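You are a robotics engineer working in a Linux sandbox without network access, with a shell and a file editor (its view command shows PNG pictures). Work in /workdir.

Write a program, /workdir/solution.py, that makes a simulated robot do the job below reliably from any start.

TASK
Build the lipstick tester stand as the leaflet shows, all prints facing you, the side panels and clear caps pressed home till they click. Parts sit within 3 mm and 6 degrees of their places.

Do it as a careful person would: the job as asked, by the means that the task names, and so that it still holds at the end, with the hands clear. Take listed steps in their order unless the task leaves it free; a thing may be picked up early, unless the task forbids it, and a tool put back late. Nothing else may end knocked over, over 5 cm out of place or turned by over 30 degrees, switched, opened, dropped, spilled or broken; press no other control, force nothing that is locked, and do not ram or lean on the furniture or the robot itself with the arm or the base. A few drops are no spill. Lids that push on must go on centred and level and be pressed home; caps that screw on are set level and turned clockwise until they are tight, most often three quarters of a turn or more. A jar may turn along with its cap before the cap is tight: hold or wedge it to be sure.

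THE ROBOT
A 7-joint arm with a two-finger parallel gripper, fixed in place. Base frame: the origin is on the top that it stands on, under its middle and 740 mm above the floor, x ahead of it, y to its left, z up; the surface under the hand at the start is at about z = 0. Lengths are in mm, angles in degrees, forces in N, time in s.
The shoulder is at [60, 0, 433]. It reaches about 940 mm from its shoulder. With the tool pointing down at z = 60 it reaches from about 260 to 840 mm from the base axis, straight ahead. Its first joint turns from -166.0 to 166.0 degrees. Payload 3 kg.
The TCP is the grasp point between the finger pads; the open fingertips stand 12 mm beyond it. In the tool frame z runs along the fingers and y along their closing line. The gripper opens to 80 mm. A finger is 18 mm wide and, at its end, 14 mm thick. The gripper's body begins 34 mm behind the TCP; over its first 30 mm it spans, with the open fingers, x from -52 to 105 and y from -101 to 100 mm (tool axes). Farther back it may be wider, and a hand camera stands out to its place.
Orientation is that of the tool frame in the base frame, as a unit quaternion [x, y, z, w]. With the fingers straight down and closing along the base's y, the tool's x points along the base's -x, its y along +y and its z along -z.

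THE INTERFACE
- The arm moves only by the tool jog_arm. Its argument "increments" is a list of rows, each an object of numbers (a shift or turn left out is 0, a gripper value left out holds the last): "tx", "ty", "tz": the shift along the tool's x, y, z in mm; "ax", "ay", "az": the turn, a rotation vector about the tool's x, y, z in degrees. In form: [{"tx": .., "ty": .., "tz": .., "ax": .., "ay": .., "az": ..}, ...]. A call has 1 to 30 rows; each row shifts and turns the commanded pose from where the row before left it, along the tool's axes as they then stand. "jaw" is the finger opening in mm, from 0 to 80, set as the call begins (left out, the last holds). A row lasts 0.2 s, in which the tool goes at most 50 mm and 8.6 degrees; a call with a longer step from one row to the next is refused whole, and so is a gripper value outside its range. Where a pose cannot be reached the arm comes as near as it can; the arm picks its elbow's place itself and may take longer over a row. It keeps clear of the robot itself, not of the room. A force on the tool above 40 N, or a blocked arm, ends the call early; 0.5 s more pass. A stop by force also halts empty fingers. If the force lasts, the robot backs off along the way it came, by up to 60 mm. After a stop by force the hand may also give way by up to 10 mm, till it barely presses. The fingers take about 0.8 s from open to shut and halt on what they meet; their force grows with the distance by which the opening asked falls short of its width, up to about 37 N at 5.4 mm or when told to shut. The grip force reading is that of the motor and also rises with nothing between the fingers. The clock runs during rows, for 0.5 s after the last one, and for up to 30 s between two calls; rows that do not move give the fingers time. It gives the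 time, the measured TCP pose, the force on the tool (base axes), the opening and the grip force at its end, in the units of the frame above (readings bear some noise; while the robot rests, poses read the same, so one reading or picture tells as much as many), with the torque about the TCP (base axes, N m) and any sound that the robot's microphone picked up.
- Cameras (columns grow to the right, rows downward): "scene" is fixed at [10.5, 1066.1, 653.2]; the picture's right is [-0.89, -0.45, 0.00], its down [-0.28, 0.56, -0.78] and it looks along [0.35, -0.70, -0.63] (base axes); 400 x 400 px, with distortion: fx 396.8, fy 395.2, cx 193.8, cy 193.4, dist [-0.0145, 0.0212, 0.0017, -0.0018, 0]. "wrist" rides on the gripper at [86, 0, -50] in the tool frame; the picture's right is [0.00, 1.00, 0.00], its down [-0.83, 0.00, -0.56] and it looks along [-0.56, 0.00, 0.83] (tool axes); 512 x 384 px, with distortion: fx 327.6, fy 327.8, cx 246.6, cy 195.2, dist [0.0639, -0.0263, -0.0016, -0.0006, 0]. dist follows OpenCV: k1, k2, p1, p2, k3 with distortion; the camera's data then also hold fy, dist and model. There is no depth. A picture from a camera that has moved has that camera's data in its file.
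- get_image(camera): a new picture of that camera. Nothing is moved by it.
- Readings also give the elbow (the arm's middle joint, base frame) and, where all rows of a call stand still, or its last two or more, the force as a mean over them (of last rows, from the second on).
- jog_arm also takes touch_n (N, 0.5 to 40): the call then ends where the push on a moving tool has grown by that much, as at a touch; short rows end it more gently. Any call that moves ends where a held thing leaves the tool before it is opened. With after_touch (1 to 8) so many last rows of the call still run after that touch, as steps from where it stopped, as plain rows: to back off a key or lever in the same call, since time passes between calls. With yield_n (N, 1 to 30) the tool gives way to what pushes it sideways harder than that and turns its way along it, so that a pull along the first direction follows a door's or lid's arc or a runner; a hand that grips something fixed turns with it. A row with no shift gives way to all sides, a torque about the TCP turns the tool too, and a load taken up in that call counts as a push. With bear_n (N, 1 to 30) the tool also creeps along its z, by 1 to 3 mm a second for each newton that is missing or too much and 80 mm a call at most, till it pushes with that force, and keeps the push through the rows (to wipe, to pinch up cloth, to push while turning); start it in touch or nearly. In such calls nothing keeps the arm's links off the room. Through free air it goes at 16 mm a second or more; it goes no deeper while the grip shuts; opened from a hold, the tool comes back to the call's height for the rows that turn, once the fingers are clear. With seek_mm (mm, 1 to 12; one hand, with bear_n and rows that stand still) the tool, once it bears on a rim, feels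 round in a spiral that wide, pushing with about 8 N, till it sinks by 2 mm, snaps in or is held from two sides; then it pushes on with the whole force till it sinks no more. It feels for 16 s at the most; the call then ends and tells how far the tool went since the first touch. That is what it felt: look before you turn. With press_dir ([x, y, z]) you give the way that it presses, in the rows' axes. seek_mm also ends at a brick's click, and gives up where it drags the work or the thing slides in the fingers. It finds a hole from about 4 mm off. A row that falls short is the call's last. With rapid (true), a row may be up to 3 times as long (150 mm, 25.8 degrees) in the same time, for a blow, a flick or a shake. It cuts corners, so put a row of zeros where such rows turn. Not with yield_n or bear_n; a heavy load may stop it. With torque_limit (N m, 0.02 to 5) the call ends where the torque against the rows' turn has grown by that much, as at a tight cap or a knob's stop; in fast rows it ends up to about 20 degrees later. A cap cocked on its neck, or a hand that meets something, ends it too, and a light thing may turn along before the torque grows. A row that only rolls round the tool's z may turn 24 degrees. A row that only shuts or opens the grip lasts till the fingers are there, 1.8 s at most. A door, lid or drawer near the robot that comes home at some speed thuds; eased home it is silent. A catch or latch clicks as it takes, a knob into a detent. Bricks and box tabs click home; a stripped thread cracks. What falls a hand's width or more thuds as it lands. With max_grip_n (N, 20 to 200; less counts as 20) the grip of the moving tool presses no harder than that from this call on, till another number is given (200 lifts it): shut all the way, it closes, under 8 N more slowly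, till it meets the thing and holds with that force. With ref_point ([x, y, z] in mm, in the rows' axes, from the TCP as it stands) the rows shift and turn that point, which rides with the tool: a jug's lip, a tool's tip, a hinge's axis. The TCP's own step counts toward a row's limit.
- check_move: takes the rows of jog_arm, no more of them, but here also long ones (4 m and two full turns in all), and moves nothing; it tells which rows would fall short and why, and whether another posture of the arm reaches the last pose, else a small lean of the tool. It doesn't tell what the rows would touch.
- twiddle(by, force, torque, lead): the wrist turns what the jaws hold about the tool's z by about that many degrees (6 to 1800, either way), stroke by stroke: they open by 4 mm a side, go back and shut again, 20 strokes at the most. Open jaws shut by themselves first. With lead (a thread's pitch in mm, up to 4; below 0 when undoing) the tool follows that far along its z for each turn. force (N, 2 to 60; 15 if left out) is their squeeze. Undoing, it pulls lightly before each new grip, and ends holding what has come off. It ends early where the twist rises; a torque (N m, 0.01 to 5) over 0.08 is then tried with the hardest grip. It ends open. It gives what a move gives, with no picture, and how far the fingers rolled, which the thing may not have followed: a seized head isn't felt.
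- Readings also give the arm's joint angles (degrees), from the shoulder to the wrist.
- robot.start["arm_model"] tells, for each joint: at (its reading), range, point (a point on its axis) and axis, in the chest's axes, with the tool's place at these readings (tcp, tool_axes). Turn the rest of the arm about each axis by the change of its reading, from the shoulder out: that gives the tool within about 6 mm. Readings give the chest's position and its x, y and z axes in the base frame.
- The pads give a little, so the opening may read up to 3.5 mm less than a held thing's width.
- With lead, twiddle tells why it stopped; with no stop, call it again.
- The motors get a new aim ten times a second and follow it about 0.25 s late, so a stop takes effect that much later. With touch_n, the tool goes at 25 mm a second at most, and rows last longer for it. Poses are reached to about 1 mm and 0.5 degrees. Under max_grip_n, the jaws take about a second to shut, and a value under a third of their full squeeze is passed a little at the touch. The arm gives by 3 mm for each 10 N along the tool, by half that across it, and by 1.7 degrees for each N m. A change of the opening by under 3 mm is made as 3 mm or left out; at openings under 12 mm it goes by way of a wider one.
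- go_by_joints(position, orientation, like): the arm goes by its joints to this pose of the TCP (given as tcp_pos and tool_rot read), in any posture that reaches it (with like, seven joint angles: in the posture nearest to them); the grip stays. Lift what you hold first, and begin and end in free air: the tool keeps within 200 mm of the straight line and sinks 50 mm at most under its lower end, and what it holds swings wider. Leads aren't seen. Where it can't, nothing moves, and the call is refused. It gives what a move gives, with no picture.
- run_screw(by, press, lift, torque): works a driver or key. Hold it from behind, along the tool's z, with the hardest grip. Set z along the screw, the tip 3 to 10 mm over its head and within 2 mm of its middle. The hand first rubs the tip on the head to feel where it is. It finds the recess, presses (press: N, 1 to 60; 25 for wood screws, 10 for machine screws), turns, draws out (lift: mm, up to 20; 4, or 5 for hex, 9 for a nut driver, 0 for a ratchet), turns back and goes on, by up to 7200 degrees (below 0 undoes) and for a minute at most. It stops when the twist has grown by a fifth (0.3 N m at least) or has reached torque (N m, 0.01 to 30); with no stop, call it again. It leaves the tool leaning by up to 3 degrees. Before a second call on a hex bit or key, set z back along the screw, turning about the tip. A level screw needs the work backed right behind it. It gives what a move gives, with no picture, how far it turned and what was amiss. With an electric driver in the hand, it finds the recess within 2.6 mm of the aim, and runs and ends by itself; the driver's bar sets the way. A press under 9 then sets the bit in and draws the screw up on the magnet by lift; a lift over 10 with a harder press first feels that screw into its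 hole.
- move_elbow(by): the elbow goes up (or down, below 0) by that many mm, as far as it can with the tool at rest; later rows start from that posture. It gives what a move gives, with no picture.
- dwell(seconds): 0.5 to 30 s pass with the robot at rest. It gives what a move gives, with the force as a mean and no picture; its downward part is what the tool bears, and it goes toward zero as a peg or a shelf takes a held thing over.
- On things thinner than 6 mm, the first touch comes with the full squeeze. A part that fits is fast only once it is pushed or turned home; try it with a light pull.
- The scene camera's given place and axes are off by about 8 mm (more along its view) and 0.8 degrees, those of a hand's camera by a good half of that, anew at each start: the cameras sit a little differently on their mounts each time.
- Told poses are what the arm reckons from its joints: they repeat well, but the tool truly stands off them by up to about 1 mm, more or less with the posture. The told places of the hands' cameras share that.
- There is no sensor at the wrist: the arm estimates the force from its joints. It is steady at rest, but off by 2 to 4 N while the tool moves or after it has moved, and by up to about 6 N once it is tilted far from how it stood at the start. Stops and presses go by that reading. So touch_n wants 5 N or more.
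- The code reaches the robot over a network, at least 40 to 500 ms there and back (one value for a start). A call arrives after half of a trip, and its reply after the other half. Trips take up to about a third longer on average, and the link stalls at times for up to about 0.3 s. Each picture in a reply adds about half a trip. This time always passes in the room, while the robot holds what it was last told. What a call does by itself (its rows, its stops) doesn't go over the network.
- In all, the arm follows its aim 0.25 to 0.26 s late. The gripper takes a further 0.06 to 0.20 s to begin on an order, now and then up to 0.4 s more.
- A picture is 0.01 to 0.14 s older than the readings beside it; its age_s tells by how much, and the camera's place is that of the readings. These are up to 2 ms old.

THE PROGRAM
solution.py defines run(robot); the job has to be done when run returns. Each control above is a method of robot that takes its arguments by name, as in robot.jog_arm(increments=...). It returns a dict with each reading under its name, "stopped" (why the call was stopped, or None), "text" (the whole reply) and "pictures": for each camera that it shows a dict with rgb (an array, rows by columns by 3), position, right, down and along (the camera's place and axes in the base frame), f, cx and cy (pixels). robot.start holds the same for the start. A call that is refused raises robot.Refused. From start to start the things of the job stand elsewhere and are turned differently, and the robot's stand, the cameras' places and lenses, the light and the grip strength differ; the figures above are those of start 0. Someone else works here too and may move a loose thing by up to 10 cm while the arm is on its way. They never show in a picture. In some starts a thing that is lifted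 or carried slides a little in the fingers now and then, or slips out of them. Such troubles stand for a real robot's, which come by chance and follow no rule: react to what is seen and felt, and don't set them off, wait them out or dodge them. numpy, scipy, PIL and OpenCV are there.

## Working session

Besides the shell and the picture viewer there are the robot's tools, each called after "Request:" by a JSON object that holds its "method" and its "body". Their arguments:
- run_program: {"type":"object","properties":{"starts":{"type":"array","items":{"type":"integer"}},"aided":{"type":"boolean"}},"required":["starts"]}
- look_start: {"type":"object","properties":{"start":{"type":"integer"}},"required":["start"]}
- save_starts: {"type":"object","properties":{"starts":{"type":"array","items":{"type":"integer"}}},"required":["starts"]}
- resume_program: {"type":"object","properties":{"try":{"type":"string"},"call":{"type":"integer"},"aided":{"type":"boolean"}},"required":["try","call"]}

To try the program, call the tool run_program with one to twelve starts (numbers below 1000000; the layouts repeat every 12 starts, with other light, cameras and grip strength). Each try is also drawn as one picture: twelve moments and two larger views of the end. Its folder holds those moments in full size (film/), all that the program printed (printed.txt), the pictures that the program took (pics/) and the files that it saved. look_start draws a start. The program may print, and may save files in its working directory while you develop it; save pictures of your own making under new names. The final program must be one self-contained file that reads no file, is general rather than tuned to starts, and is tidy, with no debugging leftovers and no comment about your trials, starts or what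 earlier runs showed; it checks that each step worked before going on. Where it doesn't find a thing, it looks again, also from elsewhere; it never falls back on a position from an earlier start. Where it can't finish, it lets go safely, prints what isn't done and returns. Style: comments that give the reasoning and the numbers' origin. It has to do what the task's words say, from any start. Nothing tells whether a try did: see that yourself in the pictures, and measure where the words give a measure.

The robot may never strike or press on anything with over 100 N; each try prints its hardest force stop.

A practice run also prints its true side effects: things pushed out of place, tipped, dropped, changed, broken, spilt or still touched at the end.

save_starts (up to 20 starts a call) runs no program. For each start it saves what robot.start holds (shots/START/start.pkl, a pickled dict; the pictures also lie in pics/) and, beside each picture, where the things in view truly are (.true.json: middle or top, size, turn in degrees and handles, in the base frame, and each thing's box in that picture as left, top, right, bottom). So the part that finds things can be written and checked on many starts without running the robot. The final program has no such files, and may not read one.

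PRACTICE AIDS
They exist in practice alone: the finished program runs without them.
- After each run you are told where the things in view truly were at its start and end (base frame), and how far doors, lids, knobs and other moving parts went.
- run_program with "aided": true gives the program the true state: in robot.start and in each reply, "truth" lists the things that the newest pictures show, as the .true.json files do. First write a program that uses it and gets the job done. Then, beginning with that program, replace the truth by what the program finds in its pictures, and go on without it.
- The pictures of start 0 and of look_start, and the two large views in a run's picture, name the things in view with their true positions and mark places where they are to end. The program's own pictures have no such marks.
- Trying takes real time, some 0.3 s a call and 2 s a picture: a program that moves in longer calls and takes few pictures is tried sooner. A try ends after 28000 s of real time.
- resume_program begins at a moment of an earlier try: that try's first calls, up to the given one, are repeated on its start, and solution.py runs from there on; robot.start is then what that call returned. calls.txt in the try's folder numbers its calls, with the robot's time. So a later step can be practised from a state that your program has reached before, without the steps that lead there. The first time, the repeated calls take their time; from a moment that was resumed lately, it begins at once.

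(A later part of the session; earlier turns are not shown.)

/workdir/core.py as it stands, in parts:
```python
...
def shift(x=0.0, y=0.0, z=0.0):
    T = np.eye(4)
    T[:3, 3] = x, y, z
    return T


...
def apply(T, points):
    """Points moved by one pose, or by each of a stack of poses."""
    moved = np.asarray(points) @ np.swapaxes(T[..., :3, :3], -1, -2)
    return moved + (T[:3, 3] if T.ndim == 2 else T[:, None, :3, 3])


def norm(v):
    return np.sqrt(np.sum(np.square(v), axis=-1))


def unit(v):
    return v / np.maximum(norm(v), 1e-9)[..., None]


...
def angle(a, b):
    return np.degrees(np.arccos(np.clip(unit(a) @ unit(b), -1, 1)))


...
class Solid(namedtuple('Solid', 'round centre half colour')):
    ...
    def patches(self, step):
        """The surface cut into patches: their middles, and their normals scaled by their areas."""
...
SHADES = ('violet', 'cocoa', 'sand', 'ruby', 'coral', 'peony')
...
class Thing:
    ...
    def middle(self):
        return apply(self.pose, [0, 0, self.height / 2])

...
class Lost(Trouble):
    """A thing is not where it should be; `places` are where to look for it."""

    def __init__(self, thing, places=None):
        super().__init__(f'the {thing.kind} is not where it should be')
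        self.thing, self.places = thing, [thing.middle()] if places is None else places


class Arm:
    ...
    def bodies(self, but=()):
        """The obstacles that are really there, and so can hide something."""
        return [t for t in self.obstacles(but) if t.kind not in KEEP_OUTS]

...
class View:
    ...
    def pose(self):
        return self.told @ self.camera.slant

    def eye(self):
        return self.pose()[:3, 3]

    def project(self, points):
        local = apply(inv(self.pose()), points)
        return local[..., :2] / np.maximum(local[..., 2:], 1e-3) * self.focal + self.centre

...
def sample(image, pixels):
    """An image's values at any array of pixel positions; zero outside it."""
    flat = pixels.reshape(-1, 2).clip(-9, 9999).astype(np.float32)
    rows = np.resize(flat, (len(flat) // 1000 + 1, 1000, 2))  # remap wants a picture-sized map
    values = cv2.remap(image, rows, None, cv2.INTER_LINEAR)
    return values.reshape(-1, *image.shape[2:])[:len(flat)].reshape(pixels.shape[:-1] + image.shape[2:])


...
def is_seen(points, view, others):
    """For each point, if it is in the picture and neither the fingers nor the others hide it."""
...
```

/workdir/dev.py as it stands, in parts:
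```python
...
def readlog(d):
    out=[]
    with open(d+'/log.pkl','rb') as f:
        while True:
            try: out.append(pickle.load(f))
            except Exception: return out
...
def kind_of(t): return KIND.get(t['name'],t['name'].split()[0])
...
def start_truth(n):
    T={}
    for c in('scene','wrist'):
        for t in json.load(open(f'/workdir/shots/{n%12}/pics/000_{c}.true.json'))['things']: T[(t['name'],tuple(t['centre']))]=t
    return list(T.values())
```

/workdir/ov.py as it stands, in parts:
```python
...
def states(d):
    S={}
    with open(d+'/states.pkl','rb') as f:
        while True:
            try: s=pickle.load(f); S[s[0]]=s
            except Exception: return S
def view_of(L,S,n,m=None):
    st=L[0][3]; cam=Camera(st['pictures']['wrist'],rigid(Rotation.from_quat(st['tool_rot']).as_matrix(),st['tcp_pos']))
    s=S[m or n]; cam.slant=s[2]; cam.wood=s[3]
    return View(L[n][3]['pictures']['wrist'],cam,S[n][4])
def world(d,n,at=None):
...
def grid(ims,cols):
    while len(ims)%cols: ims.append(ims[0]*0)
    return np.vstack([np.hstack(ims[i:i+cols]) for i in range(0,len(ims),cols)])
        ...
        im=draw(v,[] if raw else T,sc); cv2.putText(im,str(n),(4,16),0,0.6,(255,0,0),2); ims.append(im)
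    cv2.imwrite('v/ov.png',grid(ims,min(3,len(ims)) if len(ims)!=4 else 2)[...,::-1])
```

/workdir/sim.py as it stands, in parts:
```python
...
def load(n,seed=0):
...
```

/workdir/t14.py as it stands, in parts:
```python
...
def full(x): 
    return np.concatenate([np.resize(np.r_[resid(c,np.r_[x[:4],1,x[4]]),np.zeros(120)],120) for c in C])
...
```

```bash
cd /workdir && grep 'search cap' runs/035_start42/trace.txt | head -8 | sed 's/  */ /g; s/\[V[^]]*\] arr//' | cut -c1-120; grep -n '!' runs/035_start42/trace.txt | head -3; awk '$1>=520' runs/035_start42/trace.txt | grep 'search\|!\|refine cap\|mount' | sed 's/  */ /g; s/ arr / /; s/top>//g; s/ is not where it should be//' | cut -c1-130 | head -70
```

```text
 53 63 22 search cap  -> [cap(550.5 -325.7 10.4 top>135 t90) 0.30]
 53 63 23 search cap  -> [cap(383.8 340.8 10.3 top>160 t90) 0.32]
 53 63 24 search cap  -> [cap(478.2 417.4 10.4 top>-48 t90) 0.32]
 53 63 25 search cap  -> [cap(417.2 450.2 10.3 top>-56 t90) 0.33]
 53 63 26 search cap  -> [cap(391.5 257.1 10.4 top>172 t90) 0.27]
 53 63 27 search cap  -> [cap(816.9 87.7 10.3 top>81 t90) 0.26]
 492 814 168 search cap  -> [cap(550.6 -291.7 10.4 top>13 t90) 0.06]
 492 814 169 search cap  -> [cap(570.0 -306.9 30.4 top>129 t119) 0.09]
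263: 471   788  163  ! inspect Lost the cap is not where it should be
264: 471   788  163 ! mount Lost the cap is not where it should be
305: 567   944  189  ! inspect Lost the cap is not where it should be
 522 867 178 refine cap(816.9 87.7 10.3 81 t90) [V522] -> 0.33 now cap(814.3 87.4 10.3 81 t90)
 522 867 178 refine cap(821.3 130.6 10.4 -99 t90) [V522] -> 0.34 now cap(821.3 130.6 10.4 -99 t90)
 525 872 181 refine cap(821.3 130.6 10.4 -99 t90) [V525] -> 0.29 now cap(821.3 130.8 10.4 -99 t90)
 540 897 184 refine cap(329.1 367.7 10.3 60 t90) [V540] -> 0.35 now cap(330.1 367.6 10.3 60 t90)
 544 901 184 refine cap(330.1 367.6 10.3 60 t90) [V544] -> 0.31 now cap(330.7 368.1 10.3 60 t90)
 560 932 186 > mount seat:cap(-82,-40)
 567 944 189 refine cap(468.6 -263.4 94.1 -42 t108) [V567] -> 0.20 now cap(462.8 -268.8 91.7 -41 t107)
 567 944 189 ! inspect Lost the cap
 567 944 189 ! mount Lost the cap
 585 965 193 search cap [V570 V574 V577 V579 V582 V585] -> [cap(460.4 -237.0 10.4 -42 t90) 0.19]
 585 965 194 search cap [V570 V574 V577 V579 V582 V585] -> [cap(537.0 -398.3 66.8 64 t65) 0.16]
 585 965 194 search cap [V570 V574 V577 V579 V582 V585] -> [cap(530.6 -392.8 79.2 40 t98) 0.16]
 585 965 195 search cap [V570 V574 V577 V579 V582 V585] -> [cap(524.3 -385.9 92.0 40 t97) 0.16]
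 585 965 195 > mount seat:cap(-82,-40)
 589 975 197 refine cap(460.4 -237.0 10.4 -42 t90) [V589] -> 0.15 now cap(461.0 -236.2 10.4 -45 t90)
 589 975 198 ! inspect Lost the cap
 589 975 198 ! mount Lost the cap
 606 999 202 search cap [V592 V596 V599 V602 V604 V606] -> [cap(-0.8 199.6 0.0 y70.4) 0.01]
 606 999 202 search cap [V592 V596 V599 V602 V604 V606] -> [cap(540.3 -372.5 95.0 34 t105) 0.18]
 606 999 203 search cap [V592 V596 V599 V602 V604 V606] -> [cap(573.4 -347.1 86.7 -145 t74) 0.22]
 606 999 204 search cap [V592 V596 V599 V602 V604 V606] -> [cap(570.8 -345.9 90.6 -122 t109) 0.18]
 606 999 204 > mount seat:cap(-82,-40)
 606 999 204 ! inspect Lost the cap
 606 999 204 ! mount Lost the cap
 625 1025 208 search cap [V610 V613 V617 V619 V622 V625] -> [cap(896.0 253.7 10.3 135 t90) 0.25]
 625 1025 209 search cap [V610 V613 V617 V619 V622 V625] -> [cap(480.6 -467.3 66.3 72 t95) 0.09]
 625 1025 209 search cap [V610 V613 V617 V619 V622 V625] -> [cap(476.4 -451.0 91.9 60 t141) 0.07]
 625 1025 210 search cap [V610 V613 V617 V619 V622 V625] -> [cap(478.2 -461.0 61.2 69 t81) 0.08]
 625 1025 210 > mount seat:cap(-82,-40)
 629 1033 211 refine cap(896.0 253.7 10.3 135 t90) [V629] -> 0.25 now cap(890.1 247.8 10.3 135 t90)
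 631 1034 211 refine cap(890.1 247.8 10.3 135 t90) [V629 V631] -> 0.16 now cap(889.3 248.3 10.3 135 t90)
 633 1036 211 refine cap(889.3 248.3 10.3 135 t90) [V629 V631 V633] -> 0.12 now cap(888.1 249.8 10.3 136 t90)
 633 1036 211 ! inspect Lost the cap
 633 1036 211 ! mount Lost the cap
 646 1054 214 search cap [V636 V641 V646] -> [None 0.00]
 646 1054 214 search cap [V636 V641 V646] -> [None 0.00]
 646 1054 215 search cap [V636 V641 V646] -> [cap(748.4 87.7 65.3 150 t115) 0.04]
 646 1054 215 search cap [V636 V641 V646] -> [cap(745.9 88.4 59.2 -153 t84) 0.02]
 667 1084 222 search cap [V651 V656 V658 V661 V664 V667] -> [cap(518.9 -292.0 10.3 135 t90) 0.19]
 667 1084 223 search cap [V651 V656 V658 V661 V664 V667] -> [cap(525.5 -299.2 11.7 136 t70) 0.24]
 667 1084 223 search cap [V651 V656 V658 V661 V664 V667] -> [cap(486.8 -261.6 25.1 -44 t103) 0.22]
 667 1084 224 search cap [V651 V656 V658 V661 V664 V667] -> [cap(519.0 -295.0 45.9 134 t118) 0.26]
 667 1084 224 > mount seat:cap(-82,-40)
 671 1091 224 refine cap(519.0 -295.0 45.9 134 t118) [V671] -> 0.00 now cap(519.0 -295.0 45.9 134 t118)
 671 1091 225 ! inspect Lost the cap
 671 1091 225 ! mount Lost the cap
 688 1112 229 search cap [V674 V677 V680 V683 V685 V688] -> [cap(66.5 -176.3 0.0 y-108.5) 0.02]
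 688 1112 230 search cap [V674 V677 V680 V683 V685 V688] -> [cap(563.2 -363.1 62.6 -142 t82) 0.32]
 688 1112 230 search cap [V674 V677 V680 V683 V685 V688] -> [cap(561.1 -367.1 61.3 -161 t64) 0.31]
 688 1112 231 search cap [V674 V677 V680 V683 V685 V688] -> [cap(531.4 -392.1 65.0 38 t98) 0.32]
```

```bash
cd /workdir && grep 'search cocoa' runs/035_start40/trace.txt | head -1; grep 'search cap' runs/035_start42/trace.txt | head -1; python3 - <<'EOF'
import ov,cv2,numpy as np
from core import *
ims=[]
for d,n,P in (('runs/035_start40',44,[(525,436,38),(436,325,38)]),('runs/035_start42',53,[(546,488,10),(540,-315,10)])):
    j,L,S=ov.world(d,n); print(d,j.scout.camera.wood,sorted(k for k in S if k<=n))
    for p in P:
        row=[]
        for m in sorted(k for k in S if k<=n):
            v=ov.view_of(L,S,m,n); q=v.project(np.array(p,float))
            if 10<q[0]<500 and 10<q[1]<375 and len(row)<7:
                k=4; M=np.array([[k,0,110-k*q[0]],[0,k,110-k*q[1]]]); im=cv2.warpAffine(v.rgb.astype(np.uint8),M,(220,220),flags=cv2.INTER_CUBIC); cv2.putText(im,str(m),(3,14),0,0.5,(255,255,0)); row.append(im)
        ims+=row+[np.zeros((220,220,3),np.uint8)]*(7-len(row))
cv2.imwrite('v/ov.png',ov.grid(ims,7)[...,::-1])
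EOF
```

```text
  44    61   18  search cocoa [V4 V8 V11 V13 V16 V18] arr -> [None 0.00]
  53    63   22  search cap [V11 V14 V17 V20 V24 V26] arr -> [cap(550.5 -325.7 10.4 top>135 t90) 0.30]
runs/035_start40 [171.46085 140.75282 101.73153] [4, 8, 11, 13, 16, 18, 21, 24, 26, 29, 33, 37, 40, 44]
runs/035_start42 [133.02939 107.69386  76.00473] [3, 6, 9, 11, 14, 17, 20, 24, 26, 29, 31, 34, 38, 41, 45, 49, 53]
```

View /workdir/v/ov.png

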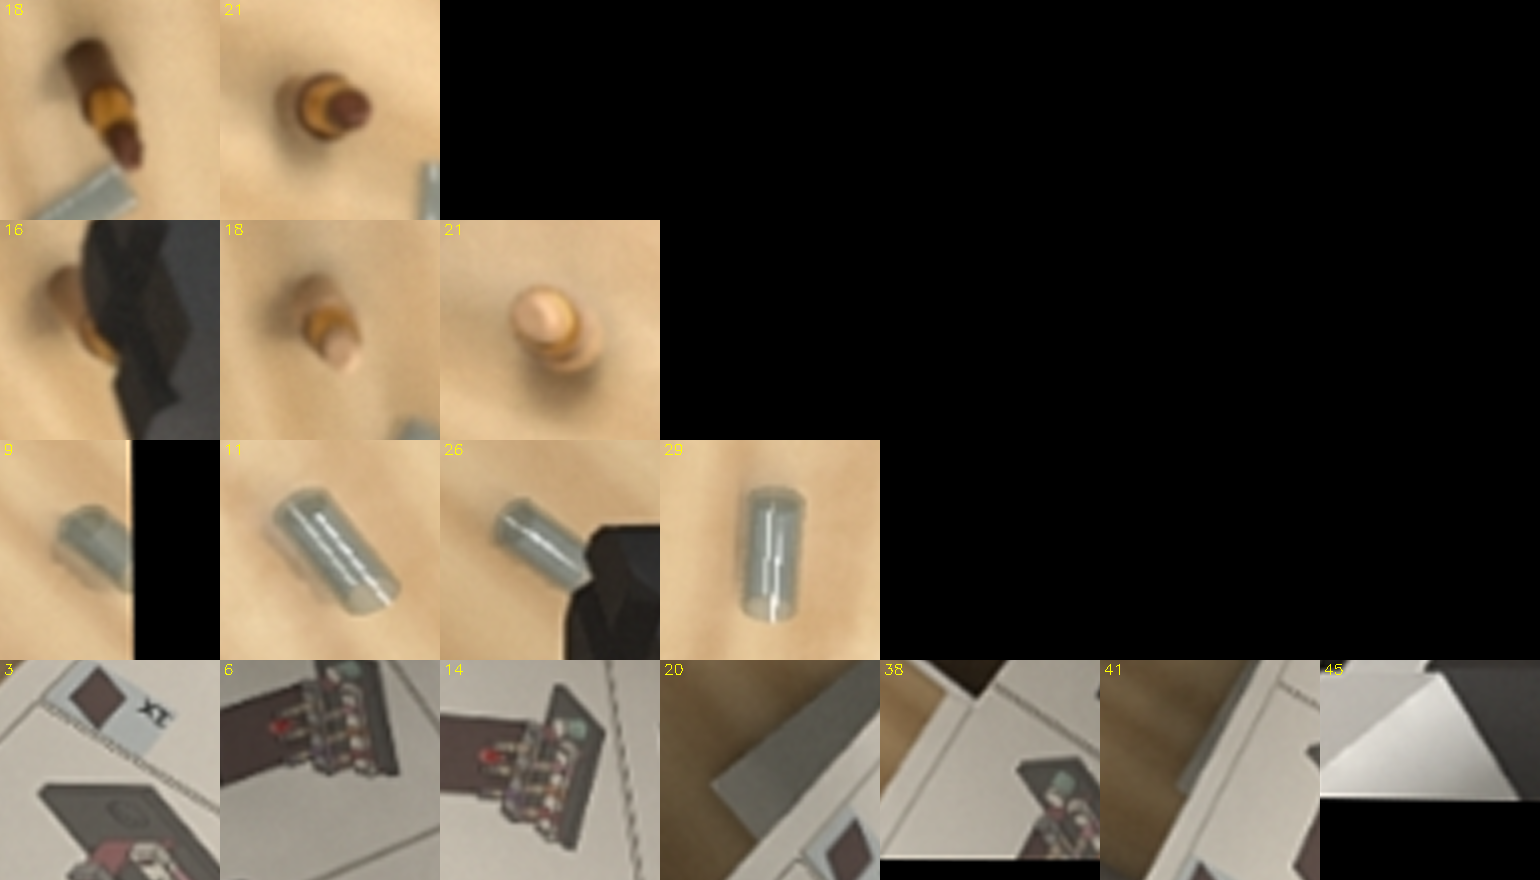

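```bash
cd /workdir && cat > lipdata.py <<'EOF'
# tones of lipstick parts in survey views of all traced runs
import glob,os,pickle,ov,dev,numpy as np
from core import *
out=[]; seen=set()
for d in sorted(glob.glob('runs/*'))[::-1]:
    if not os.path.exists(d+'/states.pkl') or not os.path.exists(d+'/trace.txt'): continue
    st=int(d.split('start')[1])
    if st in seen: continue
    tr=open(d+'/trace.txt').read().splitlines(); ns=[int(l.split()[0]) for l in tr if 'search tray' in l]
    if not ns: continue
    S=ov.states(d); later=[k for k in S if k>ns[0]]
    if not later: continue
    seen.add(st); n=min(later); j,L,S=ov.world(d,n); V=[(m,ov.view_of(L,S,m,n)) for m in sorted(S) if m<=ns[0]]
    for t in dev.start_truth(st):
        k=dev.kind_of(t)
        if k not in SHADES: continue
        th=Thing(k,shift(*t['centre'][:2])); near=[o for o in j.arm.things if o.kind in SHADES and norm(o.middle()-th.middle())<6]
        if near: th.pose=near[0].pose
        others=[o for o in j.arm.bodies() if o not in near]
        for m,v in V:
            row=[]
            for s,zr in ((th.solids[0],(8,34)),(th.solids[1],(39,53)),(th.solids[2],(58,66))):
                p,a=s.patches(3); ok=(p[:,2]>zr[0])&(p[:,2]<zr[1]); p,a=apply(th.pose,p[ok]),unit(a[ok])@th.pose[:3,:3].T
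                e=v.eye()-p; side=unit(e*(X+Y)); ok=(np.sum(a*side,1)>0.6)&is_seen(p,v,others+[th])
                row.append(np.median(sample(np.dstack(v.tones),v.project(p[ok])),0) if ok.sum()>4 else np.full(3,np.nan))
            p=apply(th.pose,[[0,0,71.]]); top=sample(np.dstack(v.tones),v.project(p))[0] if is_seen(p,v,others)[0] else np.full(3,np.nan)
            out.append((st,k,m,angle(v.eye()-th.middle(),Z),norm(v.eye()-th.middle()),np.array(row+[top]),j.scout.camera.wood))
pickle.dump(out,open('lip.pkl','wb')); print(sorted(seen))
np.set_printoptions(precision=2,suppress=True,linewidth=200)
import warnings; warnings.simplefilter('ignore')
for k in ('cocoa','sand'):
    for st in sorted(seen):
        R=[o for o in out if o[0]==st and o[1]==k]; A=np.array([o[5] for o in R if o[3]>15] or [np.full((4,3),np.nan)])
        print(k,st,np.isfinite(A[:,0,0]).sum(),*np.nanmedian(A,0),R[0][6].round())
EOF
python3 lipdata.py
```

```text
[0, 1, 2, 3, 4, 5, 6, 7, 8, 9, 10, 11, 19, 36, 37, 38, 40, 41, 42]
cocoa 0 6 [-0.77  0.19  0.05] [-0.67  0.63 -0.1 ] [-0.89  0.3   0.16] [-0.7   0.17  0.22] [154. 128.  91.]
cocoa 1 11 [-1.02  0.25  0.07] [-0.61  0.61 -0.09] [-1.08  0.28  0.14] [-0.82  0.14  0.22] [185. 152. 105.]
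cocoa 2 9 [-1.18  0.28  0.1 ] [-0.83  0.67 -0.1 ] [-1.19  0.26  0.16] [-1.01  0.09  0.19] [179. 149. 109.]
cocoa 3 7 [-1.11  0.29  0.1 ] [-0.67  0.65 -0.1 ] [-1.14  0.27  0.15] [-0.41  0.03  0.09] [196. 166. 123.]
cocoa 4 4 [-0.89  0.23  0.08] [-0.4   0.64 -0.11] [-0.87  0.26  0.09] [-0.6   0.17  0.19] [177. 149. 107.]
cocoa 5 6 [-0.92  0.15  0.06] [-0.54  0.55 -0.07] [-1.04  0.29  0.11] [-0.67  0.16  0.16] [170. 145. 105.]
cocoa 6 6 [-1.35  0.36  0.07] [-0.7   0.71 -0.1 ] [-1.08  0.28  0.16] [-0.83  0.14  0.19] [204. 170. 130.]
cocoa 7 4 [-1.05  0.28  0.08] [-0.57  0.64 -0.11] [-1.1   0.31  0.12] [-0.43 -0.07  0.16] [207. 170. 121.]
cocoa 8 8 [-1.01  0.3   0.09] [-0.55  0.62 -0.1 ] [-1.09  0.37  0.1 ] [-0.56  0.14  0.16] [184. 143. 100.]
cocoa 9 8 [-0.92  0.21  0.04] [-0.66  0.65 -0.1 ] [-1.07  0.33  0.09] [-0.77  0.16  0.21] [174. 144.  98.]
cocoa 10 4 [-0.91  0.19  0.07] [-0.55  0.63 -0.1 ] [-0.88  0.27  0.1 ] [-0.22 -0.01  0.08] [220. 187. 138.]
cocoa 11 4 [-0.91  0.24  0.07] [-0.4   0.59 -0.07] [-0.77  0.34  0.09] [-0.51  0.14  0.24] [188. 154. 106.]
cocoa 19 2 [-0.68  0.22  0.06] [-0.31  0.68 -0.13] [-0.79  0.32  0.13] [-0.3   0.07  0.19] [150. 117.  85.]
cocoa 36 8 [-1.05  0.21  0.06] [-0.87  0.69 -0.11] [-1.09  0.3   0.14] [-0.98  0.21  0.19] [197. 169. 124.]
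cocoa 37 5 [-0.75  0.22  0.08] [-0.26  0.58 -0.12] [-0.82  0.24  0.13] [-0.56  0.1   0.23] [137. 114.  86.]
cocoa 38 6 [-0.91  0.22  0.07] [-0.53  0.63 -0.12] [-0.91  0.22  0.11] [-0.52  0.01  0.14] [162. 137.  98.]
cocoa 40 1 [-0.74  0.2   0.05] [-0.36  0.63 -0.11] [-0.86  0.31  0.08] [-0.53  0.12  0.17] [171. 141. 102.]
cocoa 41 9 [-1.01  0.18  0.07] [-0.53  0.5  -0.08] [-1.02  0.28  0.1 ] [-0.7   0.16  0.18] [161. 138. 103.]
cocoa 42 4 [-0.95  0.33  0.07] [-0.3   0.83 -0.14] [-0.65  0.27  0.14] [-0.34  0.12  0.21] [133. 108.  76.]
sand 0 3 [-0.3   0.12  0.05] [-0.43  0.57 -0.06] [-0.15  0.08  0.06] [ 0.25 -0.04  0.05] [154. 128.  91.]
sand 1 3 [-0.52  0.13  0.08] [-0.65  0.67 -0.09] [-0.22  0.02  0.08] [ 0.11 -0.05  0.06] [185. 152. 105.]
sand 2 5 [-0.51  0.14  0.06] [-0.56  0.54 -0.07] [-0.47  0.1   0.06] [-0.03  0.    0.06] [179. 149. 109.]
sand 3 9 [-0.57  0.16  0.06] [-0.59  0.57 -0.1 ] [-0.46  0.12  0.06] [ 0.04 -0.02  0.05] [196. 166. 123.]
sand 4 6 [-0.41  0.15  0.05] [-0.39  0.52 -0.06] [-0.2   0.09  0.06] [0.07 0.01 0.06] [177. 149. 107.]
sand 5 6 [-0.45  0.1   0.07] [-0.55  0.63 -0.09] [-0.22  0.04  0.07] [-0.04 -0.    0.06] [170. 145. 105.]
sand 6 5 [-0.58  0.13  0.07] [-0.77  0.8  -0.11] [-0.23  0.06  0.05] [ 0.   -0.02  0.04] [204. 170. 130.]
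sand 7 6 [-0.43  0.16  0.06] [-0.46  0.55 -0.1 ] [-0.3   0.12  0.06] [ 0.18 -0.02  0.05] [207. 170. 121.]
sand 8 12 [-0.54  0.17  0.07] [-0.57  0.68 -0.11] [-0.46  0.1   0.06] [-0.13  0.02  0.07] [184. 143. 100.]
sand 9 6 [-0.41  0.13  0.05] [-0.53  0.61 -0.11] [-0.16  0.06  0.05] [ 0.12 -0.01  0.05] [174. 144.  98.]
sand 10 1 [-0.43  0.12  0.06] [-0.55  0.63 -0.11] [nan nan nan] [nan nan nan] [220. 187. 138.]
sand 11 8 [-0.61  0.1   0.05] [-0.84  0.63 -0.09] [-0.39  0.04  0.06] [-0.03 -0.    0.05] [188. 154. 106.]
sand 19 5 [-0.18  0.13  0.03] [-0.23  0.55 -0.11] [-0.07  0.07  0.04] [ 0.4  -0.03  0.02] [150. 117.  85.]
sand 36 4 [-0.63  0.14  0.06] [-0.71  0.76 -0.1 ] [-0.42  0.09  0.07] [ 0.03 -0.03  0.06] [197. 169. 124.]
sand 37 1 [-0.14  0.1   0.06] [-0.28  0.44 -0.01] [-0.02  0.05  0.05] [ 0.29 -0.03  0.04] [137. 114.  86.]
sand 38 4 [-0.27  0.14  0.05] [-0.28  0.5  -0.08] [-0.1   0.09  0.04] [ 0.24 -0.04  0.05] [162. 137.  98.]
sand 40 2 [-0.31  0.12  0.03] [-0.29  0.38 -0.03] [-0.11  0.09  0.04] [ 0.18 -0.    0.04] [171. 141. 102.]
sand 41 6 [-0.52  0.12  0.08] [-0.55  0.65 -0.09] [-0.24  0.06  0.07] [-0.1   0.01  0.07] [161. 138. 103.]
sand 42 5 [-0.09  0.09  0.07] [-0.2   0.74 -0.12] [0.18 0.03 0.06] [ 0.37 -0.03  0.04] [133. 108.  76.]
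```

```bash
cd /workdir && cat > t32.py <<'EOF'
import glob,os,pickle,ov,dev,numpy as np,warnings
from core import *
warnings.simplefilter('ignore'); np.set_printoptions(precision=2,suppress=True,linewidth=200)
D=pickle.load(open('lip.pkl','rb')); G={}; seen=set()
for d in sorted(glob.glob('runs/*'))[::-1]:
    if not os.path.exists(d+'/states.pkl') or not os.path.exists(d+'/trace.txt'): continue
    st=int(d.split('start')[1])
    if st in seen or not any('search tray' in l for l in open(d+'/trace.txt')): continue
    ns=[int(l.split()[0]) for l in open(d+'/trace.txt') if 'search tray' in l]
    S=ov.states(d)
    if not [k for k in S if k>ns[0]]: continue
    seen.add(st); L=dev.readlog(d); row=[]
    for m in sorted(S):
        if m>ns[0] and (st not in(36,40,42) or m%5): continue
        v=ov.view_of(L,S,m,max(S)); l,w,p=(t[::4,::4] for t in v.tones); ok=(abs(w)<0.13)&(abs(p)<0.04)&(l>-0.6)
        G[st,m]=np.percentile(l[ok],60) if ok.mean()>0.02 else np.nan; row.append(G[st,m])
    if st in(36,40,42,0,7): print(st,np.array(row))
pickle.dump(G,open('gain.pkl','wb'))
for k in SHADES:
    R=[o for o in D if o[1]==k and o[3]>15 and np.isfinite(o[5][:3]).all() and np.isfinite(G.get((o[0],o[2]),np.nan))]
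    A=np.array([o[5] for o in R]); g=np.array([G[o[0],o[2]] for o in R])
    print(k,len(R),'gain %.2f+-%.2f'%(g.mean(),g.std()),'raw',A[:,:3,0].mean(0),A[:,:3,0].std(0),'norm',(A[:,:3,0]-g[:,None]).mean(0),(A[:,:3,0]-g[:,None]).std(0),'vs gold',(A[:,[0,2],0]-A[:,[1],0]).mean(0),(A[:,[0,2],0]-A[:,[1],0]).std(0))
    print('    hue base',A[:,0,1:].mean(0),A[:,0,1:].std(0),'bullet',A[:,2,1:].mean(0),A[:,2,1:].std(0))
EOF
python3 t32.py
```

```text
42 [0.09 0.39 0.47 0.51 0.39 0.49 0.14 0.42 0.46 0.53 0.44 0.43 0.19 0.23 0.33 0.26 0.37 0.58 0.56 0.43 0.48 0.59 0.44 0.43 0.37 0.38 0.44 0.46 0.57 0.44 0.55 0.57 0.14 0.58 0.49 0.61 0.44 0.3  0.45
 0.12 0.51 0.13 0.45 0.5  0.47]
40 [ 0.14  0.17  0.1  -0.02  0.26  0.25  0.33  0.12  0.1  -0.   -0.01  0.18  0.16  0.08  0.12  0.06  0.12  0.17  0.03  0.26  0.13  0.29  0.07  0.24  0.06 -0.06  0.12  0.21  0.16  0.18 -0.02  0.21  0.19
 -0.07  0.28]
36 [ 0.1  -0.08 -0.01 -0.11 -0.09 -0.29  0.09  0.12  0.01 -0.13 -0.09 -0.36 -0.27 -0.24 -0.19 -0.32 -0.15 -0.1  -0.42 -0.15 -0.02 -0.06  0.02  0.02 -0.14 -0.06 -0.01 -0.   -0.04  0.09 -0.03 -0.09  0.01
  0.02 -0.11 -0.02 -0.23 -0.18 -0.06 -0.21 -0.04  0.09 -0.13  0.   -0.13 -0.05 -0.09 -0.02  0.07 -0.09]
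7 [ 0.1   0.01  0.17 -0.18  0.17  0.17  0.28 -0.01  0.01 -0.2  -0.3  -0.02 -0.07 -0.15]
0 [ 0.12  0.11 -0.08  0.2   0.27  0.29  0.1   0.15 -0.15 -0.13  0.    0.06 -0.05]
violet 82 gain 0.07+-0.16 raw [-0.71 -0.55 -0.71] [0.22 0.16 0.17] norm [-0.78 -0.62 -0.79] [0.16 0.1  0.12] vs gold [-0.16 -0.17] [0.13 0.12]
    hue base [-0.2   0.35] [0.08 0.11] bullet [-0.4   0.62] [0.1 0.1]
cocoa 79 gain 0.09+-0.16 raw [-0.92 -0.59 -1.01] [0.22 0.17 0.16] norm [-1.01 -0.67 -1.09] [0.21 0.12 0.11] vs gold [-0.34 -0.42] [0.2  0.11]
    hue base [0.22 0.07] [0.07 0.02] bullet [0.29 0.12] [0.06 0.04]
sand 68 gain 0.10+-0.17 raw [-0.42 -0.52 -0.27] [0.19 0.2  0.19] norm [-0.52 -0.62 -0.37] [0.12 0.13 0.12] vs gold [0.1  0.25] [0.11 0.15]
    hue base [0.13 0.06] [0.04 0.02] bullet [0.08 0.06] [0.04 0.01]
ruby 73 gain 0.10+-0.16 raw [-0.76 -0.57 -0.81] [0.23 0.17 0.18] norm [-0.85 -0.67 -0.9 ] [0.18 0.12 0.14] vs gold [-0.19 -0.24] [0.13 0.08]
    hue base [0.3  0.44] [0.06 0.12] bullet [0.33 0.78] [0.07 0.16]
coral 84 gain 0.09+-0.17 raw [-0.58 -0.58 -0.49] [0.22 0.24 0.19] norm [-0.67 -0.67 -0.58] [0.15 0.19 0.15] vs gold [0.   0.09] [0.14 0.16]
    hue base [0.5  0.26] [0.09 0.03] bullet [0.58 0.28] [0.07 0.03]
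peony 79 gain 0.03+-0.14 raw [-0.42 -0.63 -0.21] [0.18 0.21 0.18] norm [-0.45 -0.67 -0.24] [0.16 0.18 0.17] vs gold [0.21 0.42] [0.15 0.18]
    hue base [-0.07  0.49] [0.05 0.07] bullet [-0.17  0.59] [0.05 0.05]
```

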